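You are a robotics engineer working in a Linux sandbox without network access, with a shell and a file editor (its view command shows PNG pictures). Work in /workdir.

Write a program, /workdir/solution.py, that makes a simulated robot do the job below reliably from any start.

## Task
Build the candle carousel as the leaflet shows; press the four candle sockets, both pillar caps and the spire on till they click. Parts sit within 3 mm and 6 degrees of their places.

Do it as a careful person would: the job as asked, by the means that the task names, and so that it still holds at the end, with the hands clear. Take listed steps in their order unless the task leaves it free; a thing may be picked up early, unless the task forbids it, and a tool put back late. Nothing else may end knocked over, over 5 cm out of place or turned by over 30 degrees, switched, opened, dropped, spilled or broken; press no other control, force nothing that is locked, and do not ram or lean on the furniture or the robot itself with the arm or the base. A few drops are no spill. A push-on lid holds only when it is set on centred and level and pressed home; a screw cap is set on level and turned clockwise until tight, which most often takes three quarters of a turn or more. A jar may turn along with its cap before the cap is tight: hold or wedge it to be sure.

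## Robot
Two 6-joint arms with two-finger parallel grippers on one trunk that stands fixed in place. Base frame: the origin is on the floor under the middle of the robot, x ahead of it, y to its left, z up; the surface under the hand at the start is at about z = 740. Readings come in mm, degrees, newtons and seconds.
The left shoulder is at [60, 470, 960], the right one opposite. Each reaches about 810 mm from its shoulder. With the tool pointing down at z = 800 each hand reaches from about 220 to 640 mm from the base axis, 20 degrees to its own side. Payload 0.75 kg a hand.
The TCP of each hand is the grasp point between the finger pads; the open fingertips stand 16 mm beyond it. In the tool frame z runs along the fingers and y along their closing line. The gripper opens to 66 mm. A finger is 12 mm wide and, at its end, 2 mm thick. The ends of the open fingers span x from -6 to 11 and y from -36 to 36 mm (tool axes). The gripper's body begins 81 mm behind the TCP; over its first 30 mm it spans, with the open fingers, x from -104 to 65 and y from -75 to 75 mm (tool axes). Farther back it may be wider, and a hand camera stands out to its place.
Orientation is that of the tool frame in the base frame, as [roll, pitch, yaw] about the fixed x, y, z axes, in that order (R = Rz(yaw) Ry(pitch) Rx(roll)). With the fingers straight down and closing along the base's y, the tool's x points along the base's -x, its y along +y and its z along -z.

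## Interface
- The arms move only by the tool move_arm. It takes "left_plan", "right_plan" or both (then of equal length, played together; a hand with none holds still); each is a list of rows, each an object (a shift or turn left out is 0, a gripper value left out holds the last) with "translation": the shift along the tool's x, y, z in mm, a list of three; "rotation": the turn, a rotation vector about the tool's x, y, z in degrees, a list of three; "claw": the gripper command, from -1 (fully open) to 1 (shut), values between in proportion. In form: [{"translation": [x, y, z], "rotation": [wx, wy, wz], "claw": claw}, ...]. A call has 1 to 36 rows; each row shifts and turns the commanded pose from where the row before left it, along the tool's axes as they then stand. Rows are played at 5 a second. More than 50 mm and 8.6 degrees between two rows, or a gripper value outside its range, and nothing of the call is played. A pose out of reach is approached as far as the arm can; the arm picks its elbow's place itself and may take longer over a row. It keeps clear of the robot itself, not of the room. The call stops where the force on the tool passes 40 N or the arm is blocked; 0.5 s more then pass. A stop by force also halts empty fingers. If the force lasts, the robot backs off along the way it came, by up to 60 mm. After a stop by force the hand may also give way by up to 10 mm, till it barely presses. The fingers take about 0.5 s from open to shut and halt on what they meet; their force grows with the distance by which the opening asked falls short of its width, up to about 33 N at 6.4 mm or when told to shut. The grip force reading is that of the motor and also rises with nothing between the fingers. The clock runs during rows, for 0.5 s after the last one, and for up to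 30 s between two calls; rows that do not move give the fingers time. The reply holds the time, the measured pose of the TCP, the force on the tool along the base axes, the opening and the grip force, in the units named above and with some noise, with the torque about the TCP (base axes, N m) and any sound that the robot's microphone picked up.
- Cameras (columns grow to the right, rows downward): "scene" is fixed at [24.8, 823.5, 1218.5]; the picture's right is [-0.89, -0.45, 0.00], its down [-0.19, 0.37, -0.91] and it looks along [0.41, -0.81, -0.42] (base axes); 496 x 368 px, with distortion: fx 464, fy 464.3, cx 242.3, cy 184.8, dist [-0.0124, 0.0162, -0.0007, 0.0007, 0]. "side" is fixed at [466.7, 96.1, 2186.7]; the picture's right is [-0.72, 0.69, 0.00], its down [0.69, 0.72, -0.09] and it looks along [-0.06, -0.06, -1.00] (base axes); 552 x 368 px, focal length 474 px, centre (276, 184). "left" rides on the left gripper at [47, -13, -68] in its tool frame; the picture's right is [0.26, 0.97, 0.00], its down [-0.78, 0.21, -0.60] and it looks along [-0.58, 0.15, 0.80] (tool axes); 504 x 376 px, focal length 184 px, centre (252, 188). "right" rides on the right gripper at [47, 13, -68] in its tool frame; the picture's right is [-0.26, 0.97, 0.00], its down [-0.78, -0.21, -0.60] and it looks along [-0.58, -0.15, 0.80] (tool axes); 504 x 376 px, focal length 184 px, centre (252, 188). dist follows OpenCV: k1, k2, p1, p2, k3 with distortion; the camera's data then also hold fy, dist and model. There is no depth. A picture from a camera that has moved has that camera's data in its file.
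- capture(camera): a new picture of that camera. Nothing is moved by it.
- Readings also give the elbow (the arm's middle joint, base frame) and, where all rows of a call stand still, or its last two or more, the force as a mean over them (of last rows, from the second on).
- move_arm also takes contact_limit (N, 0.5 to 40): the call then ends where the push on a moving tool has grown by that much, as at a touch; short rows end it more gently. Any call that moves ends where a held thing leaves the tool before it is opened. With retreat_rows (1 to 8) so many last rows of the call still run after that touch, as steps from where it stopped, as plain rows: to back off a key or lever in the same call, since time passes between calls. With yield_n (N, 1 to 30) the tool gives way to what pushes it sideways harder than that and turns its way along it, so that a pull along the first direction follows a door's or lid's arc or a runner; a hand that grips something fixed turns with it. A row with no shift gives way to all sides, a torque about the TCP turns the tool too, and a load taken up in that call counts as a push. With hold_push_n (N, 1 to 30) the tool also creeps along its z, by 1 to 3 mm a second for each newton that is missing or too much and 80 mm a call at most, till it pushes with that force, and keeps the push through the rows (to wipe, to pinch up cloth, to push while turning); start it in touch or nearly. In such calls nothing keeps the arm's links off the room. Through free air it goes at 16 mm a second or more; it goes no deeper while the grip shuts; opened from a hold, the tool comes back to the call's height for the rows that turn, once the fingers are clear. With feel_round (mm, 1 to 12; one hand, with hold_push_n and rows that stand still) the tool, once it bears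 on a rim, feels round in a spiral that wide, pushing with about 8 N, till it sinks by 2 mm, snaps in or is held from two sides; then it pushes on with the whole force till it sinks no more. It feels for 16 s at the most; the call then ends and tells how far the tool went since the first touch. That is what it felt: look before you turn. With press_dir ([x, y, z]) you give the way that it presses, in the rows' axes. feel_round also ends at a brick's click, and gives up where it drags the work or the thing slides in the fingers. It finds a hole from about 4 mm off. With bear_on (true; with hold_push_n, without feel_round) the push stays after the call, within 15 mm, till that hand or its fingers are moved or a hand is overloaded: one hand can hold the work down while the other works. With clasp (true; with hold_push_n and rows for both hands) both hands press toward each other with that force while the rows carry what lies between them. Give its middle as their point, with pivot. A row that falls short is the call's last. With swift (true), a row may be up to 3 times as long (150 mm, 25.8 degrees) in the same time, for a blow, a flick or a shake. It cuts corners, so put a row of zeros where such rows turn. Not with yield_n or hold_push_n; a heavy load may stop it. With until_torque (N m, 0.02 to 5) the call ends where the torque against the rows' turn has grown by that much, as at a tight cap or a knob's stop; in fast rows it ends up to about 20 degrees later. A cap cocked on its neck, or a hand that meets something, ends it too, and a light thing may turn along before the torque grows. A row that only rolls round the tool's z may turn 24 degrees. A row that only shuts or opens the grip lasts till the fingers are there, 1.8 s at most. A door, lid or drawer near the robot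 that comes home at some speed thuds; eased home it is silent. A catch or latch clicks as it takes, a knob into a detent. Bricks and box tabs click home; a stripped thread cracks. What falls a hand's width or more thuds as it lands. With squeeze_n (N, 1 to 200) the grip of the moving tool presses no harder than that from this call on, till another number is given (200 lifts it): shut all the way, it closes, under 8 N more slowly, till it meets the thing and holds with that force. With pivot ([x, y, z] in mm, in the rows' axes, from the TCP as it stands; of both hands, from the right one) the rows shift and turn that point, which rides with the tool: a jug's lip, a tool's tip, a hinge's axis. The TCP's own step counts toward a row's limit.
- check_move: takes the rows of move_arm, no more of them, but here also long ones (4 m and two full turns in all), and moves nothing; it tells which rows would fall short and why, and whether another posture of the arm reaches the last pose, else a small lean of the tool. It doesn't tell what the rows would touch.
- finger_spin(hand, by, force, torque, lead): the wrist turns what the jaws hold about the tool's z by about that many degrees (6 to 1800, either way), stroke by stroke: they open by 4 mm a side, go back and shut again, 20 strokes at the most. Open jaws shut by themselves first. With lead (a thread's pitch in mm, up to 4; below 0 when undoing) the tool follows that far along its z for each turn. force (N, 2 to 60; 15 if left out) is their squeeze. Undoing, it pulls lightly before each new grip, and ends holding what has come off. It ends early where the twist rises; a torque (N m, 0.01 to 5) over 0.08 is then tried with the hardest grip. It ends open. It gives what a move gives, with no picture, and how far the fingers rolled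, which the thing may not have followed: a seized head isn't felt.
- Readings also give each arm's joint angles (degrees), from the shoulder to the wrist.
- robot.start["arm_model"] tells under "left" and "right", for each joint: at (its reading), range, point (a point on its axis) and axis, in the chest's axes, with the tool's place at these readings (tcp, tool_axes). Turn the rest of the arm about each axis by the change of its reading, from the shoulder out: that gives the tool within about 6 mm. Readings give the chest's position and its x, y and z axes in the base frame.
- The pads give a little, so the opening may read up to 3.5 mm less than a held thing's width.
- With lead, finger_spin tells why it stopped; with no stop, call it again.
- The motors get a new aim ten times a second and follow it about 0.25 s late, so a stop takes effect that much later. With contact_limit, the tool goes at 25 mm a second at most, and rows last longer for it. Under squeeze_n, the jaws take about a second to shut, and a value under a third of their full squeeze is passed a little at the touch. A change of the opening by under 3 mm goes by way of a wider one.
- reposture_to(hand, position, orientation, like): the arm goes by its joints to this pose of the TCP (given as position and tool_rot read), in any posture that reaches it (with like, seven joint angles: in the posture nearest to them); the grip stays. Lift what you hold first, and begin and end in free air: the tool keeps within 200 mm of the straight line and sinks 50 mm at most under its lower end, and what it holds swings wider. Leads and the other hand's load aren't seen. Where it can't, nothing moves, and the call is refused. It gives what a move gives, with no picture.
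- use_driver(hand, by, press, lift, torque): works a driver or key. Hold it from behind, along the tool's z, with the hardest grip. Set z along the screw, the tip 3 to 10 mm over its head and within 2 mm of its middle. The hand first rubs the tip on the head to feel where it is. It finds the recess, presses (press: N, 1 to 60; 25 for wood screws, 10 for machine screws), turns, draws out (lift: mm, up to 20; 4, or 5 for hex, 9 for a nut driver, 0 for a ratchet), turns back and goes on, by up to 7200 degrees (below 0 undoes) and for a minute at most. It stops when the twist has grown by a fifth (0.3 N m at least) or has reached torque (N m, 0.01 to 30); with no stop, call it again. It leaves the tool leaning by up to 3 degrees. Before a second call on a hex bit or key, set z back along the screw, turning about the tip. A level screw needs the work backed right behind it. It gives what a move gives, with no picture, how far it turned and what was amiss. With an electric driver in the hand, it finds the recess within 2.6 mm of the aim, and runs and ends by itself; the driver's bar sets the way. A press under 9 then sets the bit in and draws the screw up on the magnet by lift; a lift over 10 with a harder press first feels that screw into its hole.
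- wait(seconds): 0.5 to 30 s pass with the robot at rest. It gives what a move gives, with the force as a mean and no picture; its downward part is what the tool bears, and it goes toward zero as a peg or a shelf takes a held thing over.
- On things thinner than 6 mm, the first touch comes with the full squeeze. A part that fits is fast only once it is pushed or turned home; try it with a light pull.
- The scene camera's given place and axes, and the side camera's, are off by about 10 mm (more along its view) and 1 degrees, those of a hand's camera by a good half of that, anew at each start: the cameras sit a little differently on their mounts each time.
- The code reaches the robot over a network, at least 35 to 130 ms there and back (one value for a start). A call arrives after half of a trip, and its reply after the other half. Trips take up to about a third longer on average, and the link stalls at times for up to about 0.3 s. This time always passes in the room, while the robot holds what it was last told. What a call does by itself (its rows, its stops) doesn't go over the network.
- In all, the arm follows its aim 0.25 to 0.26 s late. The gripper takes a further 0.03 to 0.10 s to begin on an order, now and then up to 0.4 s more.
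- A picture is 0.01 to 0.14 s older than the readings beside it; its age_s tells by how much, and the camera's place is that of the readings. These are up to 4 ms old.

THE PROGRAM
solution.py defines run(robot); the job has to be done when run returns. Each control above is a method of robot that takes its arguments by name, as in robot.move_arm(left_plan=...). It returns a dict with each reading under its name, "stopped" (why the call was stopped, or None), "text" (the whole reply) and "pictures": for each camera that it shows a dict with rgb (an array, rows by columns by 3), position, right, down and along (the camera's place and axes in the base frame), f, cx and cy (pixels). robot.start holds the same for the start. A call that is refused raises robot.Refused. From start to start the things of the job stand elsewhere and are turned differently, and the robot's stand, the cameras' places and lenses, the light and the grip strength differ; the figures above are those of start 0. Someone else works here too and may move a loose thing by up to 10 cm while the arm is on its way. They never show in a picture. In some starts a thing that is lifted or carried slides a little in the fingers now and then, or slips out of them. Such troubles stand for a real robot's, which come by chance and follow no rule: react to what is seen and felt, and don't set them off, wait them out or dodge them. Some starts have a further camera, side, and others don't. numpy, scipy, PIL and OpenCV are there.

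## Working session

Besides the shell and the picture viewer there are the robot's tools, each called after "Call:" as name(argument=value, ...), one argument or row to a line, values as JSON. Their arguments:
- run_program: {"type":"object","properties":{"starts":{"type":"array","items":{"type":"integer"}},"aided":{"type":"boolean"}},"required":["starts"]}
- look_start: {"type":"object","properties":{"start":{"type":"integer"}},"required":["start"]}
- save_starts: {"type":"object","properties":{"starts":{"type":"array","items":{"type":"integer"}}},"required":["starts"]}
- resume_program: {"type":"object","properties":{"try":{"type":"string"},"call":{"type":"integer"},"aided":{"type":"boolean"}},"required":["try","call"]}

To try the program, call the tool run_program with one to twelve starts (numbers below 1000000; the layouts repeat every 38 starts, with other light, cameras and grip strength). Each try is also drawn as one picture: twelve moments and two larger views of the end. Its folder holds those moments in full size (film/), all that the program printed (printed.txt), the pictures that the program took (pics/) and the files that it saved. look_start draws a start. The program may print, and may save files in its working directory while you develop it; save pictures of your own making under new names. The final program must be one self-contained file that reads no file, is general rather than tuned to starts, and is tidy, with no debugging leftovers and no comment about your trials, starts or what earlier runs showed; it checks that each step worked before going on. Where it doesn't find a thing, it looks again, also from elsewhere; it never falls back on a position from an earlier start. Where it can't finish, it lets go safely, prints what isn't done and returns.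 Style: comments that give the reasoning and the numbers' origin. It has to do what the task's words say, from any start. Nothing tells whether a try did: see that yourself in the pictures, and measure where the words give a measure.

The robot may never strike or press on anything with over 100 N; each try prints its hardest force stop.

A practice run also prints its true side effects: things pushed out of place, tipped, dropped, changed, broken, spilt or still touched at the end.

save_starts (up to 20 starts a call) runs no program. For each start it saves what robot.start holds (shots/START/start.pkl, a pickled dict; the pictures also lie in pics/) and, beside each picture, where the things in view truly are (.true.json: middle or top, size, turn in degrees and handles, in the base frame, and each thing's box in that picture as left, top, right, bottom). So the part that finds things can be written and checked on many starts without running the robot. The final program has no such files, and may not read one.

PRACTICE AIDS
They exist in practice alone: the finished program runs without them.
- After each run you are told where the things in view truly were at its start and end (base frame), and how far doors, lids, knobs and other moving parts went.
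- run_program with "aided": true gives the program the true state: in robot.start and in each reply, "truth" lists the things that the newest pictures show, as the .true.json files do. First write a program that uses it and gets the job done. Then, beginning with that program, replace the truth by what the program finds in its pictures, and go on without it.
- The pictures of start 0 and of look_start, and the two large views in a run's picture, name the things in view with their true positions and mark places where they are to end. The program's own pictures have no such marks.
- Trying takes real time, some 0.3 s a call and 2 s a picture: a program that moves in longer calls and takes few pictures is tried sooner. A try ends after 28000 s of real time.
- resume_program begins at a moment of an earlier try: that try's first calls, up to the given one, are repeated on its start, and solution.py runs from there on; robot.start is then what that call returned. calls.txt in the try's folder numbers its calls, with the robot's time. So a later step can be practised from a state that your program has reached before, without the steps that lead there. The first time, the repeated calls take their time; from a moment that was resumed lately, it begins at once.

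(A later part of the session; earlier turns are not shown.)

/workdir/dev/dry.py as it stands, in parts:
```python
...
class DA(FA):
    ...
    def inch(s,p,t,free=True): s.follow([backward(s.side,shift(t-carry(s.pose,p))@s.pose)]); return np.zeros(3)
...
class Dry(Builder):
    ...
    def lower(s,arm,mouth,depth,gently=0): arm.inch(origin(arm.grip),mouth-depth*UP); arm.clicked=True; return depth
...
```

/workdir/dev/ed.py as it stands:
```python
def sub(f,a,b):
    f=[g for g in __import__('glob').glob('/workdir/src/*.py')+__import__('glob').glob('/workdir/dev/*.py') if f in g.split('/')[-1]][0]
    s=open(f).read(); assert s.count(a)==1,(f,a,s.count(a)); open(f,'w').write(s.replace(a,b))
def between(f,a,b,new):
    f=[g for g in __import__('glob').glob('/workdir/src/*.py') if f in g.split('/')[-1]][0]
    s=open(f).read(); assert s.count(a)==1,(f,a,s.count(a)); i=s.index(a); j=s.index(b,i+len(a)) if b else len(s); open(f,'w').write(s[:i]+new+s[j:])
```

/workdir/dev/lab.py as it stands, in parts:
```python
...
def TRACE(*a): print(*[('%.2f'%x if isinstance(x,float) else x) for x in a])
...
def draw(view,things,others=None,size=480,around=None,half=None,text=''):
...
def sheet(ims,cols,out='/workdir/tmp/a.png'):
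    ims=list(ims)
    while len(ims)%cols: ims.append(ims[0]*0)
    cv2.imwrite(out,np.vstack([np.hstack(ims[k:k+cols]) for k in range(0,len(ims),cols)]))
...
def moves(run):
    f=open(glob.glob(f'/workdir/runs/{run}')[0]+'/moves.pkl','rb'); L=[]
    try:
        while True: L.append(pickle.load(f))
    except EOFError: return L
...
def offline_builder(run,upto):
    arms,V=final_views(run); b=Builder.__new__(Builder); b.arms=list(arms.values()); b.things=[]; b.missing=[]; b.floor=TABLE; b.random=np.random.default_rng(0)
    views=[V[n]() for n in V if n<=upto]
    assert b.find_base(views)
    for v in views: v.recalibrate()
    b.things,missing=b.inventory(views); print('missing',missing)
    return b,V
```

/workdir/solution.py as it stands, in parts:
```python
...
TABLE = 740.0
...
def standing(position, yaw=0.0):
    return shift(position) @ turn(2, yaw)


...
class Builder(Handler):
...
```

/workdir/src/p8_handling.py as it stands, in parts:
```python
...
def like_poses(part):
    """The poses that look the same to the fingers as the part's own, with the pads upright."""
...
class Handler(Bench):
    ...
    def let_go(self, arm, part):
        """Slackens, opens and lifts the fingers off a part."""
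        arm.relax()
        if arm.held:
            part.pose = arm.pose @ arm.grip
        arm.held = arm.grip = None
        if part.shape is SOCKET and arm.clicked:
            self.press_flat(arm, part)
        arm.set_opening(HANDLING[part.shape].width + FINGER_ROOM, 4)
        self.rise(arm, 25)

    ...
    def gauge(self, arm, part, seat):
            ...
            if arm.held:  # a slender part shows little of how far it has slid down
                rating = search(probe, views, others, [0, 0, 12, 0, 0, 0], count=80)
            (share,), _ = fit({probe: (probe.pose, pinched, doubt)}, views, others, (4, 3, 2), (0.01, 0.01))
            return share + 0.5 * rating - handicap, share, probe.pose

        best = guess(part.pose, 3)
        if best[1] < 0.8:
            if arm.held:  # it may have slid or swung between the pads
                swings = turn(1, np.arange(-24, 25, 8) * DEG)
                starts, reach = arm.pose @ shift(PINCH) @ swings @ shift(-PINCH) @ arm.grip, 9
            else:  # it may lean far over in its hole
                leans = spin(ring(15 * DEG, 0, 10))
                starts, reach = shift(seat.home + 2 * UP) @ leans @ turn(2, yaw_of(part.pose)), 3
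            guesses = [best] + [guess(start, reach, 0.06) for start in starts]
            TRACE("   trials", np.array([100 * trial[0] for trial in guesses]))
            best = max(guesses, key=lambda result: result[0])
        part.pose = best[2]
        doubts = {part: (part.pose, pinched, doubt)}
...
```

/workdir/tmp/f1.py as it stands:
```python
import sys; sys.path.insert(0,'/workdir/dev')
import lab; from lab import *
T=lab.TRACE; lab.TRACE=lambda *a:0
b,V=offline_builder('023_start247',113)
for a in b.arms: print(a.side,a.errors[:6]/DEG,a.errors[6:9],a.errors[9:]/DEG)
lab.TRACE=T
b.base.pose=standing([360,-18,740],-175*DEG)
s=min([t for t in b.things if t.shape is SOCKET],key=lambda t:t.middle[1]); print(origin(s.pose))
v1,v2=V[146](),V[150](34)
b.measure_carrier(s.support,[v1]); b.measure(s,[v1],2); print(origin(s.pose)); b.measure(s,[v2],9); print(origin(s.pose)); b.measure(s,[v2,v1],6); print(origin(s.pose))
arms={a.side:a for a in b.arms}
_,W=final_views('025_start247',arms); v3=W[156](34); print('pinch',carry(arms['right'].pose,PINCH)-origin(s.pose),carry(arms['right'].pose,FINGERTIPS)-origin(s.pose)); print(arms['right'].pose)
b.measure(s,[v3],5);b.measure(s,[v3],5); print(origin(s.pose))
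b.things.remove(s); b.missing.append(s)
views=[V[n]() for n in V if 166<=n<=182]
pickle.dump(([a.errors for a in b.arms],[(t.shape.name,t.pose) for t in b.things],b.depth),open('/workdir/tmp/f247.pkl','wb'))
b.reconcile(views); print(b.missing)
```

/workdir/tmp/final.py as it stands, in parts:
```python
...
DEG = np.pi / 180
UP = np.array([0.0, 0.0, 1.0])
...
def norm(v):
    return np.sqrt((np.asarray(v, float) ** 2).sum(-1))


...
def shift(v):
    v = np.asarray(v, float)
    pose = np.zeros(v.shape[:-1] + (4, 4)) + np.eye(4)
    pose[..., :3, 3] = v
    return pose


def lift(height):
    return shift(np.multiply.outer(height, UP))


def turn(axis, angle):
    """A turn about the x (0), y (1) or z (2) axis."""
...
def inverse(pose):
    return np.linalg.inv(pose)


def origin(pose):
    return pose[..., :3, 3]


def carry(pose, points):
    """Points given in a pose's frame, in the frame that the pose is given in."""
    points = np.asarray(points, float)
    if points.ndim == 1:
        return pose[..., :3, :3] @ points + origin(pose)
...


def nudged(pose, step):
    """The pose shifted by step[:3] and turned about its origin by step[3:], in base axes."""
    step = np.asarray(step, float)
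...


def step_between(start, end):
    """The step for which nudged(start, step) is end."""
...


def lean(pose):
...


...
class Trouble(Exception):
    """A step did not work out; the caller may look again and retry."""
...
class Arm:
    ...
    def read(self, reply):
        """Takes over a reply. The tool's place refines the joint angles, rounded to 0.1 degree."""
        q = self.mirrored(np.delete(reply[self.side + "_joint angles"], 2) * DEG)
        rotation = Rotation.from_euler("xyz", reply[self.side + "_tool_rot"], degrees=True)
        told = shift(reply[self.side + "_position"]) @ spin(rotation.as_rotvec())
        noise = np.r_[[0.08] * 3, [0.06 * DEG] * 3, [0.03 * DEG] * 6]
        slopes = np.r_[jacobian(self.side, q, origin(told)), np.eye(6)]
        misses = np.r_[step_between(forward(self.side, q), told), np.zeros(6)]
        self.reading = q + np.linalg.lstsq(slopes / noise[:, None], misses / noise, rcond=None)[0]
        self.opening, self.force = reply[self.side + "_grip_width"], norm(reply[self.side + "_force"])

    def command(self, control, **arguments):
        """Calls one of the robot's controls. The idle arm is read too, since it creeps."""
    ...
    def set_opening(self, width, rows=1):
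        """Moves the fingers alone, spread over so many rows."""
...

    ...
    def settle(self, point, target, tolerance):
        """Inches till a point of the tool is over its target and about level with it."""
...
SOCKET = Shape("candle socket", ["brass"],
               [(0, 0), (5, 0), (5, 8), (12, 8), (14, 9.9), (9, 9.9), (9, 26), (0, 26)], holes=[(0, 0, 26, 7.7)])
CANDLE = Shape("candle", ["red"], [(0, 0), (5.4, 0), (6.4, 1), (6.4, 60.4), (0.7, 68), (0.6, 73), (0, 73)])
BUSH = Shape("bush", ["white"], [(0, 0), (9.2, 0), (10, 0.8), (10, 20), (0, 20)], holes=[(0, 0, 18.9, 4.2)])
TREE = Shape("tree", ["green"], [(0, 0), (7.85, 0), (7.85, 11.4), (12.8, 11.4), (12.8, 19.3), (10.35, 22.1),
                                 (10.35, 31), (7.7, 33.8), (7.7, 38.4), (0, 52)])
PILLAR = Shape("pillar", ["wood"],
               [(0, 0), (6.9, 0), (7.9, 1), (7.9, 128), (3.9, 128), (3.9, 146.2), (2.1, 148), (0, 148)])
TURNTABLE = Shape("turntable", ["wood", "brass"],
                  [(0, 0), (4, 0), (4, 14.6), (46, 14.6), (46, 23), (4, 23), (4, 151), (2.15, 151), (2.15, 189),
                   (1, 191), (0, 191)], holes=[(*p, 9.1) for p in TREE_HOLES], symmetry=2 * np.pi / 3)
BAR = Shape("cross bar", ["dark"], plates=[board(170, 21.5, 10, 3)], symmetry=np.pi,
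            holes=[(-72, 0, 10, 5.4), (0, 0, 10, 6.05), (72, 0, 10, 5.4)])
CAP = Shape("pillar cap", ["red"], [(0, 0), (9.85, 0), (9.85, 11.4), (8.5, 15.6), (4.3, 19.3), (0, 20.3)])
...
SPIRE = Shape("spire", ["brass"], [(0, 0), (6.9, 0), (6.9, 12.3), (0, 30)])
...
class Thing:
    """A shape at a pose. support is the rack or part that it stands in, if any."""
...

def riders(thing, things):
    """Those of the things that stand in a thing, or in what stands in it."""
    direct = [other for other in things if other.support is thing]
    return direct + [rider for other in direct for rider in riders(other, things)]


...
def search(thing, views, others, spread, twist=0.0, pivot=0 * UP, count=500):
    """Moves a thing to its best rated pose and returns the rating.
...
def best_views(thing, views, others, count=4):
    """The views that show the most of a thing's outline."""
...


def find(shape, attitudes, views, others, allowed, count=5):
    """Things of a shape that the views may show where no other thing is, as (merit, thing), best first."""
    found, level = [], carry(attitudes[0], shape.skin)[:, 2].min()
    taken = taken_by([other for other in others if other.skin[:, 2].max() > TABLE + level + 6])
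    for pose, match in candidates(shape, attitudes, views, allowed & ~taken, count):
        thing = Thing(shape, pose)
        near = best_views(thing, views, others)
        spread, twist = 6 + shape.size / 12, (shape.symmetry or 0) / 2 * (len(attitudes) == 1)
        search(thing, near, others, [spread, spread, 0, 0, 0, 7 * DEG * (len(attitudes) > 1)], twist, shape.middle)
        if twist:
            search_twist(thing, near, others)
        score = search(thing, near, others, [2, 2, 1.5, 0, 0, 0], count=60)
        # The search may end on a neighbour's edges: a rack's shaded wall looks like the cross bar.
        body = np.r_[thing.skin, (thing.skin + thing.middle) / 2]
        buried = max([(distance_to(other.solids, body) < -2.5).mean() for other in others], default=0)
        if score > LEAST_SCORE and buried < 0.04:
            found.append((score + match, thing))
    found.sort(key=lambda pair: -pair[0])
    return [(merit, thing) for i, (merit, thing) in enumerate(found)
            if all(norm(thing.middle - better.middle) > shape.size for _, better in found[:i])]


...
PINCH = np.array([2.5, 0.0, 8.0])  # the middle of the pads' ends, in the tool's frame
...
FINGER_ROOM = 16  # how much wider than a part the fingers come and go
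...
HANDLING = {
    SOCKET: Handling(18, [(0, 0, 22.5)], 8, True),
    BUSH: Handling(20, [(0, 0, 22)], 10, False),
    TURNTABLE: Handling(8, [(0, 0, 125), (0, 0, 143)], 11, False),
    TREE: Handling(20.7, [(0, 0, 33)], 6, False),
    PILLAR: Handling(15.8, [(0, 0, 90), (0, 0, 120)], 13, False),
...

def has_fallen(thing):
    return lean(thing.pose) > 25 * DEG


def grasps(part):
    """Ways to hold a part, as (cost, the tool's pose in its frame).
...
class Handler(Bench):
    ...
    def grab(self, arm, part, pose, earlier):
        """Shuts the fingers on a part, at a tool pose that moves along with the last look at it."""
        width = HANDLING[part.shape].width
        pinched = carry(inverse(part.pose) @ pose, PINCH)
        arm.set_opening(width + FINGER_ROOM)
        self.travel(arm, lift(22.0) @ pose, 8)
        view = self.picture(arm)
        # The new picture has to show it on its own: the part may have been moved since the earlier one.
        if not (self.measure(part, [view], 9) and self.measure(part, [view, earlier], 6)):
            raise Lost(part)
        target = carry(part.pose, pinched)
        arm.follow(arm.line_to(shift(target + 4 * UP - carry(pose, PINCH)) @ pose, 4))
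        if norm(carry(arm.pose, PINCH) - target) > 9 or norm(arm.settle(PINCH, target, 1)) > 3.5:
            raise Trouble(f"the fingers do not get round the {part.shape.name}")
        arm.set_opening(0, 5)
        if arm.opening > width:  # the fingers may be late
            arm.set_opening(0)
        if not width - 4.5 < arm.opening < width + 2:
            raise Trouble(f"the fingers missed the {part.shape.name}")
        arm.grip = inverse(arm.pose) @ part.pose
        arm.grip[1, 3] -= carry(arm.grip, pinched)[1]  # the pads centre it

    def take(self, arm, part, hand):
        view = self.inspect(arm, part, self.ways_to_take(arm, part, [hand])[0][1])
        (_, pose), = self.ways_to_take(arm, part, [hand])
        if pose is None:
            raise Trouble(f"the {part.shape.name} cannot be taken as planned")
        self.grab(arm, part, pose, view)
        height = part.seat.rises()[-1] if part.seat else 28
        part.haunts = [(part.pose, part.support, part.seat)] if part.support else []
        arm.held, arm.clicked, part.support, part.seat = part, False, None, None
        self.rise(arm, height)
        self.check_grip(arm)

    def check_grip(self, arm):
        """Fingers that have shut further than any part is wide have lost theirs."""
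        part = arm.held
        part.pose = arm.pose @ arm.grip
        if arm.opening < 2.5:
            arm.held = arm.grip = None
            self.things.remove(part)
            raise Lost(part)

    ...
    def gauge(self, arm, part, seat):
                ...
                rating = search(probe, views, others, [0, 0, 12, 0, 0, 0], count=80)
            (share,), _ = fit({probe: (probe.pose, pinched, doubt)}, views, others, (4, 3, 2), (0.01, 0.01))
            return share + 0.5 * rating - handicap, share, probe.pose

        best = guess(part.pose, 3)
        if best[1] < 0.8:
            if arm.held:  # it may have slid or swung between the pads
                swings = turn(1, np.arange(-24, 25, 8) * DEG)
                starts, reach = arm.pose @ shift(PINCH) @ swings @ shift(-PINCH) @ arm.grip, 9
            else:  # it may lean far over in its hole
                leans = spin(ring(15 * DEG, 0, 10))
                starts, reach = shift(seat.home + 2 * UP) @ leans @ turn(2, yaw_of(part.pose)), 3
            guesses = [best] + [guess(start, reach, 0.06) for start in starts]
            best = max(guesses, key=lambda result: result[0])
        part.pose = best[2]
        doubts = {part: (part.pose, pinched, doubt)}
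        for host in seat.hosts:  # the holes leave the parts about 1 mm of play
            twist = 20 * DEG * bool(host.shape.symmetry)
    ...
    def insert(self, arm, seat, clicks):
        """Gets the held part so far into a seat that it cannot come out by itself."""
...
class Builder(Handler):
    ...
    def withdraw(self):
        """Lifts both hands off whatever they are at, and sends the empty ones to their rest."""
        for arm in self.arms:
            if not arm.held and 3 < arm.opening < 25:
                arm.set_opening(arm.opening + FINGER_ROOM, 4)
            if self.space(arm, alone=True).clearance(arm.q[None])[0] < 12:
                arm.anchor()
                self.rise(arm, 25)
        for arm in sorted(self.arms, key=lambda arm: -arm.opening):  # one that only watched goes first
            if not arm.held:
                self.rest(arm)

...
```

View /workdir/tmp/a.png

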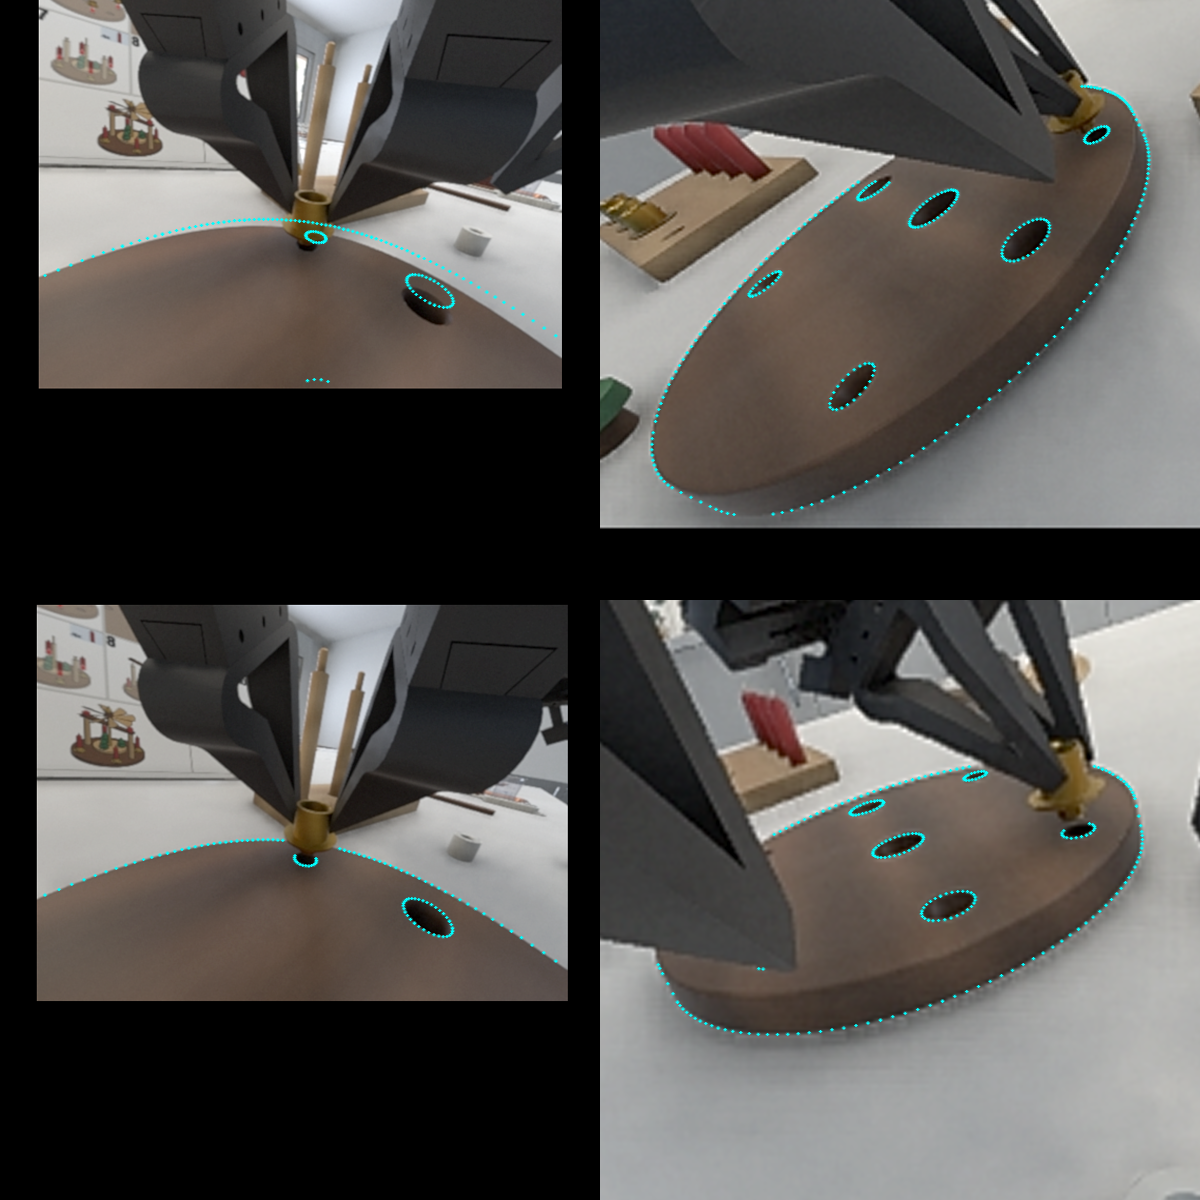

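```bash
cd /workdir && grep -n "^def riders" -B3 -A6 src/p3_shapes.py; python - <<'EOF'
import sys; sys.path.insert(0,'dev')
from ed import *
# 1. grab: retry higher, always open before giving up
between('p8','''        if norm(carry(arm.pose, PINCH) - target) > 9 or norm(arm.settle(PINCH, target, 1)) > 3.5:''','''    def take(self''','''        self.shut_on(arm, part, target)
        arm.grip = inverse(arm.pose) @ part.pose
        arm.grip[1, 3] -= carry(arm.grip, pinched)[1]  # the pads centre it

    def shut_on(self, arm, part, target):
        """Pinches a part at a target. Fingers that stay too wide have met a wider tier, and try higher up."""
        width = HANDLING[part.shape].width
        for higher in (0, 2.5, 4.5):
            if norm(carry(arm.pose, PINCH) - target) > 9 or norm(arm.settle(PINCH, target + higher * UP, 1)) > 3.5:
                raise Trouble(f"the fingers do not get round the {part.shape.name}")
            arm.set_opening(0, 5)
            if arm.opening > width:  # the fingers may be late
                arm.set_opening(0)
            TRACE("  shut", arm.opening, "moved", carry(arm.pose, PINCH) - target)
            excess = arm.opening - width
            if -4.5 < excess < 2:
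                return
            arm.set_opening(width + FINGER_ROOM, 4)
            if excess < 0:
                break
        raise Trouble(f"the fingers missed the {part.shape.name}")

''')
# 2. withdraw
sub('p2_','''        self.opening, self.force = reply[self.side + "_grip_width"], norm(reply[self.side + "_force"])
''','''        self.opening, self.force = reply[self.side + "_grip_width"], norm(reply[self.side + "_force"])
        self.pinching = reply[self.side + "_grip_force"] > 5 and self.opening > 2.5  # no part is thinner
''')
sub('p9','if not arm.held and 3 < arm.opening < 25:','if arm.pinching and not arm.held:')
# 3. finder
sub('p8','''def has_fallen(thing):
    return lean(thing.pose) > 25 * DEG


''','')
sub('p3','def riders(','''def has_fallen(thing):
    return lean(thing.pose) > 25 * DEG


def riders(''')
sub('p4b','''        search(thing, near, others, [spread, spread, 0, 0, 0, 7 * DEG''','''        if has_fallen(thing):  # a short part's footprint does not tell which way it points
            middle = shift(thing.middle)
            probes = [Thing(shape, middle @ yaw @ inverse(middle) @ pose) for yaw in turn(2, np.arange(18) * 20 * DEG)]
            thing = max(probes, key=lambda probe: search(probe, near, others, [spread, spread, 0, 0, 0, 10 * DEG],
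                                                         pivot=shape.middle, count=250))
        search(thing, near, others, [spread, spread, 0, 0, 0, 7 * DEG''')
# 4. long slides
sub('p8','''                starts, reach = arm.pose @ shift(PINCH) @ swings @ shift(-PINCH) @ arm.grip, 9
''','''                slides = lift(-np.arange(20.0, part.shape.height - pinched[2], 15))
                starts, reach = np.r_[arm.pose @ shift(PINCH) @ swings @ shift(-PINCH) @ arm.grip, part.pose @ slides], 9
''')
# 5. averaging
sub('p8','''        part = arm.held
        for attempt in range(6):''','''        part, looks = arm.held, 0
        for attempt in range(6):''')
sub('p8','''            arm.grip = inverse(arm.pose) @ part.pose
            skew =''','''            # One look may miss a short part's lean by some degrees, so those that roughly agree are averaged.
            change = step_between(arm.grip, inverse(arm.pose) @ part.pose)
            looks = looks + 1 if norm(change[:3]) < 2 and norm(change[3:]) < 7 * DEG else 1
            arm.grip = nudged(arm.grip, change / looks)
            part.pose = arm.pose @ arm.grip
            skew =''')
EOF
python dev/final.py tmp/final.py; time python tmp/f1.py 2>&1 | cut -c1-150 | tail -22; python - <<'EOF'
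import sys; sys.path.insert(0,'/workdir/dev')
from lab import *
G=np.array([(m['w'],m['gf'],m['held'] is not None) for r in glob.glob('/workdir/runs/02[04]_*') for m in moves(os.path.basename(r))])
print(np.percentile(G[(G[:,2]==1),1],[0,1,50,100]),np.percentile(G[(G[:,2]==0)&(G[:,0]>23.5),1],[0,50,99,100]))
EOF
```

```text
195-        return self.shape.solids @ inverse(self.pose)
196-
197-
198:def riders(thing, things):
199-    """Those of the things that stand in a thing, or in what stands in it."""
200-    direct = [other for other in things if other.support is thing]
201-    return direct + [rider for other in direct for rider in riders(other, things)]
202-
long 1742 121 starts, reach = np.r_[arm.pose @ shift(PINCH) @ swings @ shi
undefined set()
unused imports set()
unused attrs set()
2365 lines
   measure candle socket 0.03 [ 0.27 -1.12  1.61] 0.13
    candidate candle socket [284.58  70.11 738.68] 0.5961522 0.18 4 0.00
    candidate candle socket [278.84 319.99 740.34] 0.36999837 0.01 2 0.10
    candidate candle socket [290.41 365.59 739.99] 0.29303798 0.00 3 0.00
    candidate candle socket [292.82  73.57 743.87] 0.6303648 0.35 4 0.00
    candidate candle socket [282.99 315.79 743.62] 0.38301274 0.19 3 0.67
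    candidate candle socket [287.47 323.33 742.6 ] 0.28493172 0.05 3 0.00
    candidate candle socket [277.58  56.44 756.62] 0.5944652 0.23 4 0.00
    candidate candle socket [284.19 292.39 756.32] 0.36035776 0.19 2 0.73
    candidate candle socket [278.38 331.82 756.06] 0.2531097 0.06 3 0.00
    candidate candle socket [288.18 228.33 756.81] 0.32632026 0.24 4 0.18
    candidate candle socket [293.54 174.57 756.32] 0.3227985 0.27 4 0.21
    candidate candle socket [282.26 283.5  756.95] 0.30833644 0.19 3 0.17
    candidate candle socket [284.82 218.72 760.8 ] 0.4522741 0.15 4 0.12
    candidate candle socket [295.26 186.55 761.44] 0.4314379 0.17 4 0.34
    candidate candle socket [284.29 295.84 761.45] 0.42315683 0.18 3 0.27
    candidate candle socket [289.78 166.89 773.  ] 0.4683971 0.20 4 0.28
    candidate candle socket [286.82 218.82 773.52] 0.46482602 0.20 4 0.18
    candidate candle socket [283.09 277.8  773.86] 0.41744033 0.21 3 0.23
FOUND candle socket [292.82  73.57 743.87] 47.73 0.98
   measure candle socket 0.32 [-1.66 -0.6   0.44] 0.82
[]
[ 5.7  9.5 29.7 34.2] [ 0.   0.1  0.2 23.3]
real	0m23.665s
user	0m23.514s
sys	0m0.152s
```

```bash
cd /workdir && python - <<'EOF'
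import sys; sys.path.insert(0,'dev')
from ed import *
sub('p8','''                swings = turn(1, np.arange(-24, 25, 8) * DEG)
''','''                swings = shift(PINCH) @ turn(1, np.arange(-24, 25, 8) * DEG) @ shift(-PINCH)
''')
sub('p8','np.r_[arm.pose @ shift(PINCH) @ swings @ shift(-PINCH) @ arm.grip, part.pose @ slides]','np.r_[arm.pose @ swings @ arm.grip, part.pose @ slides]')
EOF
cat >> tmp/f1.py <<'EOF'
s=b.things[-1]; print(s.pose)
sheet([draw(v,[s],b.things,240) for v in best_views(s,views,b.things,5)],5)
EOF
python tmp/f1.py | tail -4
```

```text
[[ -0.63   0.52  -0.57 291.15]
 [ -0.39  -0.85  -0.35  72.97]
 [ -0.67   0.     0.74 744.31]
 [  0.     0.     0.     1.  ]]
```

View /workdir/tmp/a.png

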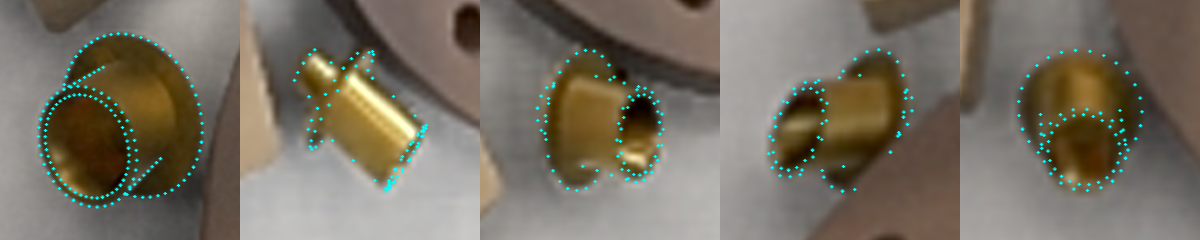

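```bash
cd /workdir && cat > tmp/f5.py <<'EOF'
import sys; sys.path.insert(0,'/workdir/dev')
import lab; from lab import *
import base64, zlib
lab.TRACE=lambda *a:0
b,V=offline_builder('023_start247',113)
b.base.pose=standing([360,-20,740],-175*DEG)
d=([a.errors for a in b.arms],[(t.shape.name,t.pose,b.things.index(t.support) if t.support else None) for t in b.things],b.depth.astype(np.float16))
open('/workdir/tmp/extra.py','w').write('''
_D = pickle.loads(zlib.decompress(base64.b64decode(%r)))
def _made(self, robot):
    _init(self, robot)
    SH = {s.name: s for s in list(globals().values()) if isinstance(s, Shape)}
    for a, e in zip(self.arms, _D[0]): a.errors = e
    self.things = [Thing(SH[n], p) for n, p, _ in _D[1]]
    for t, (_, _, i) in zip(self.things, _D[1]): t.support = None if i is None else self.things[i]
    self.base, self.depth, self.floor, self.prepared = self.things[0], _D[2].astype(float), TABLE, True
Builder.__init__ = _made
_leaflet = Builder.leaflet
Builder.leaflet = lambda self: itertools.islice(_leaflet(self), 1)
''' % base64.b64encode(zlib.compress(pickle.dumps(d))))
EOF
python tmp/f5.py && dev/mk.sh && cat tmp/extra.py >> solution.py; sed -n 165,196p src/p3_shapes.py
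```

```text
missing []
    pieces = [np.concatenate([box_corners(xs, sign * (opening / 2 + np.array(ys)), [z]) for z, xs, ys in stations])
              for sign in (1, -1)]
    pieces.append(box_corners((-25, 25), np.linspace(-75, 75, 7), (-103, -75)))           # the fingers' rail
    pieces.append(box_corners(np.linspace(-110, 25, 6), (-25, 25), (-140, -95)))          # the motor's box
    pieces.append(np.concatenate([ring(40, z, 8) for z in (-235, -190, -145, -103)]))     # the wrist
    pieces.append(box_corners((25, 68), -SIDES[side] * np.array([0, 30]), (-100, -71)))   # the camera
    between = [(piece[:-4] + piece[4:]) / 2 for piece in pieces[:2]]
    return np.array([solid(piece) for piece in pieces]), np.concatenate(pieces + between)


class Thing:
    """A shape at a pose. support is the rack or part that it stands in, if any."""

    def __init__(self, shape, pose, support=None):
        self.shape, self.pose, self.support = shape, pose, support
        self.seat, self.built = None, False
        self.doubted = 0     # how often it has looked amiss in its seat
        self.silent = False  # whether it has once failed to click
        self.haunts = []     # (pose, support, seat) for each hole that it may have slipped into

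    @property
    def middle(self):
        return carry(self.pose, self.shape.middle)

    @property
    def skin(self):
        return carry(self.pose, self.shape.skin)

    @property
    def solids(self):
        return self.shape.solids @ inverse(self.pose)
```

Call:
resume_program(
  try="023_start247",
  call=135,
  aided=true,
)

```text
start 247: the program ran to its end; ended at 314 s after 21 calls; force stops 0; side effects: none; picture: runs/027_start247/film.png
truly, at the start (base frame, mm): carousel base middle [412.0, -28.0, 749.0], turned -175.0 degrees; red candle middle [342.0, 299.0, 780.0], turned -85.0 degrees; red candle middle [347.0, 243.0, 780.0], turned -85.0 degrees; red candle middle [352.0, 187.0, 780.0], turned -85.0 degrees; red candle middle [358.0, 132.0, 780.0], turned -85.0 degrees; spindle bush middle [436.0, -496.0, 750.0], turned -38.0 degrees; turntable middle [563.0, -335.0, 844.0], turned -87.0 degrees; wooden tree middle [558.0, -103.0, 766.0], turned -152.0 degrees; wooden tree middle [365.0, -244.0, 766.0], turned -71.0 degrees; wooden tree middle [350.0, -184.0, 766.0], turned 100.0 degrees; pillar middle [555.0, -190.0, 818.0], turned -87.0 degrees; pillar middle [558.0, -245.0, 818.0], turned -87.0 degrees; cross bar middle [395.0, -310.0, 745.0], turned -10.0 degrees; carousel fan middle [517.0, 233.0, 756.0], turned -33.0 degrees; candle socket middle [286.0, 294.0, 763.0], turned -85.0 degrees; candle socket middle [292.0, 238.0, 763.0], turned -85.0 degrees
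truly, at the end (base frame, mm): carousel base middle [360.0, -18.0, 749.0], turned -175.0 degrees; red candle middle [342.0, 298.0, 780.0], turned -85.0 degrees; red candle middle [347.0, 243.0, 780.0], turned -85.0 degrees; red candle middle [352.0, 187.0, 780.0], turned -85.0 degrees; red candle middle [357.0, 131.0, 780.0], turned -85.0 degrees; spindle bush middle [436.0, -496.0, 750.0], turned -38.0 degrees; turntable middle [563.0, -335.0, 844.0], turned -87.0 degrees; wooden tree middle [558.0, -103.0, 766.0], turned -152.0 degrees; wooden tree middle [365.0, -244.0, 766.0], turned -71.0 degrees; wooden tree middle [350.0, -184.0, 766.0], turned 100.0 degrees; pillar middle [555.0, -190.0, 818.0], turned -87.0 degrees; pillar middle [558.0, -245.0, 818.0], turned -87.0 degrees; cross bar middle [395.0, -310.0, 745.0], turned -10.0 degrees; carousel fan middle [517.0, 233.0, 756.0], turned -33.0 degrees; candle socket middle [286.0, 293.0, 763.0], turned -85.0 degrees; candle socket middle [291.0, 238.0, 763.0], turned -85.0 degrees
Setback: the candle socket is not where it was.
Setback: a candle socket is out of reach.
Setback: a candle socket is out of reach.
Setback: a candle socket is out of reach.
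Not finished (a candle socket is out of reach). Still to be fitted: 4 x candle socket, 1 x bush, 1 x turntable, 3 x tree, 2 x pillar, 4 x candle, 1 x cross bar, 2 x pillar cap, 1 x fan, 1 x spire
```

```bash
cd /workdir && cp final_v1.py solution.py; grep -v "inch\|viewpoint\|travel\|candidate\|carrier\|  measure\|STATE\|FLAT\|press\|  #" runs/027_start247/trace.txt | cut -c1-170 | head -70
```

```text
MOVE candle socket right cost 2.87 tilt 22 [301.3 123.7 749.0] [421.7 -71.8 758.0] final
TEXT 1 reposture_to 
TEXT 2 move_arm right joints allow a turn about the tool's z of: [190.0, -150.0]
TROUBLE the candle socket is not where it was
TEXT 4 reposture_to 
TEXT 5 move_arm right joints allow a turn about the tool's z of: [190.0, -150.0]
TEXT 6 reposture_to 
TEXT 7 move_arm left joints allow a turn about the tool's z of: [190.0, -150.0]
TEXT 10 move_arm left joints allow a turn about the tool's z of: [120.0, -220.0]
TEXT 13 move_arm right joints allow a turn about the tool's z of: [150.0, -190.0]
FOUND candle socket [292.1 73.0 742.9] 47.73 0.87
TROUBLE a candle socket is out of reach
TEXT 19 move_arm left joints allow a turn about the tool's z of: [150.0, -190.0]
TROUBLE a candle socket is out of reach
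TROUBLE a candle socket is out of reach
END 21 t 313.90 real 55.34 cpu 12.80
```

```bash
cd /workdir && sed -n 1,72p src/p6_planning.py; cat dev/fall.py; sed -n 1,40p dev/dry.py | cut -c1-200
```

```text
# ---------------------------------------------------------------------------
# Planning: how far a posture keeps from everything, which postures suit a job,
# and by which way the arm gets there.
# ---------------------------------------------------------------------------
# Roughly how many mm some part of the hand travels for a radian of each joint.
JOINT_LEVERS = np.array([600, 550, 400, 150, 220, 110])
# The spindle in its rack is the tallest thing on the table.
ABOVE_EVERYTHING = TABLE + 200
# Within this the robot's guard against meeting its own body cuts moves short.
TRUNK = solid(box_corners((-200, 160), (-340, 340), (0, 1400)))


def forearm_points(frames):
    elbow, wrist = origin(frames[2]), origin(frames[3])
    return np.stack([wrist + share * (elbow - wrist) for share in np.linspace(0.1, 1, 8)], -2)


def strain(q):
    """A cost for postures near a joint's limit or with the wrist rolled far round."""
    room = np.minimum(q - JOINT_LOW, JOINT_HIGH - q)
    cost = (np.array([12, 12, 24, 12, 15, 12]) * DEG / (room.clip(0) + 6 * DEG)) ** 2
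    return np.where(room.min(-1) > 0, cost.sum(-1) + 0.25 * q[..., 3] ** 2 + 0.3 * q[..., 5] ** 2, np.inf)


class Space:
    """The room as one arm has to respect it, for one opening and one load.

    rival is the other arm, load is (shape, its pose in the tool).
    The very ends of the fingers are left out: they are meant to come close to what is below.
    """

    def __init__(self, side, opening, things, rival=None, load=None, floor=TABLE):
        self.side, self.floor = side, floor
        self.solids, self.probes = hand_shape(side, round(opening), 8)[0], hand_shape(side, round(opening), 2)[1]
        if load:
            self.solids = np.r_[self.solids, load[0].bulk @ inverse(load[1])]
            self.probes = np.r_[self.probes, carry(load[1], load[0].skin[::3])]
        self.points = np.concatenate([np.zeros((0, 3))] + [thing.skin for thing in things])
        self.broad = np.concatenate([[TRUNK, solid(box_corners((0, 2000), (-2000, 2000), (0, floor)))]]
                                    + [thing.shape.broad @ inverse(thing.pose) for thing in things])
        if rival:
            frames = joint_frames(rival.side, rival.q)
            solids, points = hand_shape(rival.side, round(rival.opening))
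            # The other arm counts as 12 mm bigger all round, as both arms are off a little.
            cube = box_corners(*[(-1, 1)] * 3)
            self.points = np.r_[self.points, carry(frames[-1], points + 12 * unit(points - [0, 0, -100])),
                                (forearm_points(frames)[:, None] + 35 * cube).reshape(-1, 3)]
            self.broad = np.r_[self.broad, (solids - [0, 0, 0, 12]) @ inverse(frames[-1])]

    def clearance(self, q, far=45):
        """The least distance (mm, up to far) from anything, for each of a list of postures."""
        frames = joint_frames(self.side, q)
        low, high = self.probes.min(0) - far, self.probes.max(0) + far
        gaps = []
        for tool, forearm in zip(frames[-1], forearm_points(frames)):
            local = (self.points - origin(tool)) @ tool[:3, :3]
            local = local[((local > low) & (local < high)).all(1)]
            tall = self.points[self.points[:, 2] > forearm[:, 2].min() - far - 35]
            gaps.append(min(distance_to(self.solids, local).min(initial=far),
                            distance_to(self.broad, carry(tool, self.probes)).min(),
                            cdist(tall, forearm).min(initial=far + 35) - 35))
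        return np.array(gaps)

    def best(self, poses, costs=0.0, rise=(0,), least=3, comfortable=10, judge=lambda pose: 0):
        """(cost, pose) of the best tool pose that can also be lifted by each height in rise.

        Poses are looked into in the order of their cheap costs, till none can win any more.
        """
        q = backward(self.side, lift(np.array(rise, float))[:, None] @ poses)
        costs = costs + strain(q).max(0)
        winner = np.inf, None
"""plan-only: a part lies on its side somewhere when its step begins"""
import sys; sys.path.insert(0,'/workdir/dev')
from dry import *
import dry
class Fall(Dry):
    def advance(s,shape,seats):
        if shape is s.victim and not s.fell:
            s.fell=True; OUT.clear(); rng=s.rng
            part=[t for t in s.things if t.shape is shape and not t.built][0]; rest=[t for t in s.things if t is not part]
            W=fallen_attitudes(shape); taken=taken_by(rest); p0=origin(part.pose)
            for _ in range(500):
                w=rng.integers(len(W)); a=W[w][rng.integers(len(W[w]))]; c=p0+rng.uniform()**2*(origin(s.base.pose)-p0)+rng.normal(0,45,3); c[2]=TABLE
                part.pose=shift(c)@a; part.support=None
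                if not (taken_by([part])&(taken|(s.depth<10))).any(): break
            OUT.append('at(%.0f,%.0f) lean%.0f dir%.0f'%(*c[:2],lean(part.pose)/DEG,bearing(part.pose[:3,2])/DEG)); s.part=part
        if s.fell and s.part.built: raise GiveUp('OK')
        if not s.fell:
            part=[t for t in s.things if t.shape is shape and not t.built][0]; part.pose=seats[0].poses()[0]; part.seat=seats[0]; part.support=s.base if shape is BAR else seats[0].hosts[0]; part.built=True
        else: Dry.advance(s,shape,seats)
    def check_grip(s,arm): arm.held.pose=arm.pose@arm.grip
for name in sys.argv[1].split(','):
  for k in range(int(sys.argv[2]),int(sys.argv[3])):
    t=time.time(); d=Fall('syn_%d'%(k*7%38)); d.victim=globals()[name]; d.fell=False; d.rng=np.random.default_rng(k)
    try: d.build(); OUT.append('OK')
    except (Trouble,GiveUp) as e: OUT.append(str(e))
    print(name,k,' '.join(OUT),'| %.0fs'%(time.time()-t),flush=True)
"""plan-only run of the whole job on the things found in a logged survey"""
import sys; sys.path.insert(0,'/workdir/dev')
import lab
from lab import *
OUT=[]
lab.TRUTH=lambda p:''
def tr(*a):
    if a[0]=='MOVE': OUT.append('%s%s%.0f%s'%(a[1].split()[-1][:3],a[2][0].upper(),a[4],'' if a[-1]=='final' else '~'))
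    if a[0]=='ASIDE': OUT.append('aside:%s%.0f'%(a[1].split()[-1][:3],a[4]))
    if a[0]=='TURN': OUT.append('turn%d/%.0f'%(a[4]*10,a[1]))
    if a[0]=='STATION': OUT.append('(%.0f,%.0f)->(%.0f,%.0f) y%.0f'%(*a[1][:2],*a[2][:2],a[3]))
    if a[0]=='  travel' and a[4]<3: OUT.append('gap%.0f'%a[4])
    if a[0]=='  viewpoint' and (a[4]>2.5 or a[3]>290): OUT.append('view%.0f/%.1f'%(a[3],a[4]))
    if VERB: print(*a)
VERB=os.environ.get('V'); lab.TRACE=tr
class DA(FA):
    line_to=Arm.line_to; winding=lambda s,p,f:0; rows=0; force=0
    def anchor(s): DA.rows+=4
    def relax(s): DA.rows+=5
    def follow(s,path):
        if joint_room(np.array(path)).min()<-6*DEG: OUT.append('limit%.0f'%(joint_room(np.array(path)).min()/DEG))
        s.reading=path[-1]-s.errors[:6]; DA.rows+=len(path)+4
    def set_opening(s,w,rows=1): s.opening=w or s.width; DA.rows+=5
    def inch(s,p,t,free=True): s.follow([backward(s.side,shift(t-carry(s.pose,p))@s.pose)]); return np.zeros(3)
    def settle(s,p,t,tol): return s.inch(p,t)
    def press(s,*a): pass
class Dry(Builder):
    def __init__(s,run):
        s.arms=[DA(x) for x in SIDES]; s.floor=TABLE; s.random=np.random.default_rng(0); s.run=run; s.missing=[]; s.prepared=False; s.things=[]
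    def get_bearings(s):
        f=f'/workdir/tmp/inv_{s.run}.pkl'
        if not os.path.exists(f):
            L=load(s.run); L=[e for e in L if not e['things']]; A={x:FA(x,L[-1]['errors'][x]) for x in SIDES}; V=[vw(e,A) for e in L]
            s.base=find(BASE,standing_attitudes(BASE),V,[],IN_REACH,1)[0][1]
            T,m=s.inventory(V); print([x.name for x in m]) if m else 0
            pickle.dump(([(t.shape.name,t.pose,T.index(t.support) if t.support else None) for t in T],s.depth),open(f,'wb'))
        R,s.depth=pickle.load(open(f,'rb')); s.things=[Thing(SH[n],p) for n,p,_ in R]; s.base=s.things[0]
        for t,r in zip(s.things,R): t.support=None if r[2] is None else s.things[r[2]]
        for a in s.arms: a.reading=backward(a.side,survey_pose(a.side,*SURVEY[0])); a.width=0
    def picture(s,a): return None
```

```bash
cd /workdir && sed -i "s/    if a\[0\]=='  viewpoint' and .*//" dev/dry.py && cat > dev/fallall.sh <<'EOF'
#!/bin/bash
# dev/fallall.sh TAG [N]: dry recovery of fallen parts, counts per shape
cd /workdir; N=${2:-12}
timeout 560 python dev/fall.py SOCKET,CAP,TREE,BUSH 0 $N > tmp/fall_$1_a.txt 2>&1 &
timeout 560 python dev/fall.py CANDLE,SPIRE,PILLAR,TURNTABLE 0 $N > tmp/fall_$1_b.txt 2>&1; wait
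cat tmp/fall_$1_?.txt | awk '{n[$1]++; if ($0 ~ / OK /) k[$1]++} END {for (s in n) printf "%s %d/%d  ", s, k[s], n[s]; print ""}'
EOF
chmod +x dev/fallall.sh; time dev/fallall.sh old; grep -hv " OK " tmp/fall_old_?.txt | cut -c1-150
```

```text
self.draw_base(station) 0/2  def 0/2  ~~~~~~~~~~~~~~^^^^^^^^^ 0/2  Traceback 0/2  ~~~~~~~~~~^^^^^^^^^^^^^^^^^^^^ 0/2  ~~~~~~~^^ 0/2  TypeError: 0/2  self.prepare() 0/2  return 0/2  ~~~~~~^^^^^^^^^^ 0/2  ~~~~^^^^^^^^^^^^ 0/2  if 0/2  ~~~~~~~~~~~~^^ 0/2  try: 0/2  File 0/12  
Traceback (most recent call last):
  File "/workdir/dev/fall.py", line 24, in <module>
    try: d.build(); OUT.append('OK')
         ~~~~~~~^^
  File "/workdir/src/p9_job.py", line 434, in build
    self.prepare()
    ~~~~~~~~~~~~^^
  File "/workdir/src/p9_job.py", line 125, in prepare
    self.draw_base(station)
    ~~~~~~~~~~~~~~^^^^^^^^^
  File "/workdir/src/p9_job.py", line 150, in draw_base
    if self.lower(arm, tips, hole, 6) < 3:
       ~~~~~~~~~~^^^^^^^^^^^^^^^^^^^^
  File "/workdir/dev/dry.py", line 49, in lower
    def lower(s,arm,mouth,depth,gently=0): arm.inch(origin(arm.grip),mouth-depth*UP); arm.clicked=True; return depth
                                                    ~~~~~~^^^^^^^^^^
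  File "/workdir/src/p1_geometry.py", line 64, in origin
    return pose[..., :3, 3]
           ~~~~^^^^^^^^^^^^
TypeError: 'NoneType' object is not subscriptable
Traceback (most recent call last):
  File "/workdir/dev/fall.py", line 24, in <module>
    try: d.build(); OUT.append('OK')
         ~~~~~~~^^
  File "/workdir/src/p9_job.py", line 434, in build
    self.prepare()
    ~~~~~~~~~~~~^^
  File "/workdir/src/p9_job.py", line 125, in prepare
    self.draw_base(station)
    ~~~~~~~~~~~~~~^^^^^^^^^
  File "/workdir/src/p9_job.py", line 150, in draw_base
    if self.lower(arm, tips, hole, 6) < 3:
       ~~~~~~~~~~^^^^^^^^^^^^^^^^^^^^
  File "/workdir/dev/dry.py", line 49, in lower
    def lower(s,arm,mouth,depth,gently=0): arm.inch(origin(arm.grip),mouth-depth*UP); arm.clicked=True; return depth
                                                    ~~~~~~^^^^^^^^^^
  File "/workdir/src/p1_geometry.py", line 64, in origin
    return pose[..., :3, 3]
           ~~~~^^^^^^^^^^^^
TypeError: 'NoneType' object is not subscriptable
real	0m2.696s
user	0m5.079s
sys	0m0.112s
```

```bash
cd /workdir && python - <<'EOF'
import sys; sys.path.insert(0,'dev')
from ed import *
sub('dry.py','def lower(s,arm,mouth,depth,gently=0): arm.inch(origin(arm.grip),','def lower(s,arm,foot,mouth,depth,gently=0): arm.inch(foot,')
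sub('dry.py','rows=0; force=0','rows=0; force=0; pinching=False')
sub('dry.py',"VERB=os.environ","lab.print=lambda *a:0\nVERB=os.environ")
EOF
sed -n 42,62p dev/dry.py | cut -c1-220; time dev/fallall.sh old | cut -c1-300; grep -hv " OK " tmp/fall_old_?.txt | cut -c1-150 | tail -40
```

```text
    def measure(s,part,*a,**k):
        for x in s.arms: x.width=HANDLING[part.shape].width if part.shape in HANDLING else 0
        return True
    def gauge(s,*a,**k): return 1
    def measure_carrier(s,*a): return True
    def sits_right(s,*a): return True
    def press_home(s,arm,mouth): return 8
    def recover(s,t): raise GiveUp(str(t))
    def lower(s,arm,foot,mouth,depth,gently=0): arm.inch(foot,mouth-depth*UP); arm.clicked=True; return depth
if __name__=='__main__':
  for run in sys.argv[1:]:
    OUT.clear(); t=time.time(); DA.rows=0
    try: d=Dry(run); d.build(); d.clear_hands()
    except (Trouble,GiveUp) as e: OUT.append('FAIL '+str(e))
    print(run[4:],' '.join(OUT),'| cpu %.0f rows %.0fs'%(time.time()-t,DA.rows/5),flush=True)
~~~~~~~~^^^^^^^^^^^^^^^^^^^ 0/1  Traceback 0/1  ~~~~~~~~~~~^^^^^^^^^^^ 0/1  ~~~~~~~^^ 0/1  SPIRE 6/12  CANDLE 9/12  self.let_go(arm, 0/1  ~~~~~~~~~~~~~~~^^^^^^^^^^^ 0/1  TURNTABLE 11/12  self.press_flat(arm, 0/1  ~~~~~~~~~~~^^^^^^^^^^^^^^^ 0/1  ^^^^^^^^^^^^^^^^^ 0/1  tip, 0/1  self.put(arm, 0/1  ~~~
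  File "/workdir/dev/fall.py", line 24, in <module>
    try: d.build(); OUT.append('OK')
         ~~~~~~~^^
  File "/workdir/src/p9_job.py", line 439, in build
    self.advance(*self.open_step())
    ~~~~~~~~~~~~^^^^^^^^^^^^^^^^^^^
  File "/workdir/dev/fall.py", line 19, in advance
    else: Dry.advance(s,shape,seats)
          ~~~~~~~~~~~^^^^^^^^^^^^^^^
  File "/workdir/src/p9_job.py", line 263, in advance
    if self.carry_out(move, clicks) and final:
       ~~~~~~~~~~~~~~^^^^^^^^^^^^^^
  File "/workdir/src/p9_job.py", line 293, in carry_out
    self.put(arm, seat, clicks)
    ~~~~~~~~^^^^^^^^^^^^^^^^^^^
  File "/workdir/src/p8_handling.py", line 445, in put
    self.let_go(arm, part)
    ~~~~~~~~~~~^^^^^^^^^^^
  File "/workdir/src/p8_handling.py", line 249, in let_go
    self.press_flat(arm, part)
    ~~~~~~~~~~~~~~~^^^^^^^^^^^
  File "/workdir/src/p8_handling.py", line 258, in press_flat
    tip, flange = min(FINGERTIPS, key=lambda tip: carry(arm.pose, tip)[2]), socket.seat.mouth + FLANGE * UP
                                                                            ^^^^^^^^^^^^^^^^^
AttributeError: 'NoneType' object has no attribute 'mouth'
CANDLE 2 at(294,408) lean90 dir-160 a candle is out of reach | 2s
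CANDLE 4 at(307,99) lean90 dir20 a candle is out of reach | 2s
CANDLE 11 at(392,273) lean90 dir-110 a candle is out of reach | 2s
SPIRE 1 at(493,-98) lean111 dir150 a spire is out of reach | 3s
SPIRE 3 at(580,-101) lean111 dir30 a spire is out of reach | 3s
SPIRE 4 at(634,-73) lean111 dir-30 a spire is out of reach | 2s
SPIRE 8 at(636,-241) lean90 dir140 a spire is out of reach | 2s
SPIRE 9 at(534,388) lean111 dir170 a spire is out of reach | 3s
SPIRE 10 at(310,-41) lean111 dir-20 a spire is out of reach | 2s
PILLAR 1 at(541,-53) lean90 dir30 a pillar is out of reach | 3s
PILLAR 2 at(646,-139) lean90 dir100 a pillar is out of reach | 2s
PILLAR 5 at(623,22) lean90 dir60 a pillar is out of reach | 2s
PILLAR 7 at(565,-32) lean90 dir-160 a pillar is out of reach | 3s
PILLAR 10 at(655,-75) lean90 dir-20 a pillar is out of reach | 2s
TURNTABLE 5 at(772,-260) lean105 dir140 a turntable is out of reach | 2s
real	3m20.129s
user	3m23.322s
sys	0m0.503s
```

```bash
cd /workdir && python - <<'EOF'
import sys; sys.path.insert(0,'dev')
from ed import *
sub('p8','if part.shape is SOCKET and arm.clicked:','if part.shape is SOCKET and part.seat and arm.clicked:')
EOF
timeout 250 python dev/fall.py SOCKET,CAP 0 12 > tmp/fall_old_a.txt 2>&1 &
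timeout 250 python dev/fall.py TREE,BUSH 0 12 > tmp/fall_old_c.txt 2>&1; wait
cat tmp/fall_old_?.txt | awk '{n[$1]++; if ($0 ~ / OK /) k[$1]++} END {for (s in n) printf "%s %d/%d  ", s, k[s], n[s]; print ""}' | cut -c1-200
python - <<'EOF'
import sys; sys.path.insert(0,'dev')
from ed import *
between('p8','def like_poses(part):','def carrier_of','''def like_poses(part):
    """The poses that look the same to the fingers as the part's own."""
    return part.pose @ turn(2, np.arange(0, 360, 180 if part.shape is BAR else 10) * DEG)


''')
EOF
```

```text
SPIRE 6/12  CANDLE 9/12  BUSH 10/12  TURNTABLE 11/12  TREE 11/12  PILLAR 7/12  CAP 6/12  SOCKET 10/12  
```

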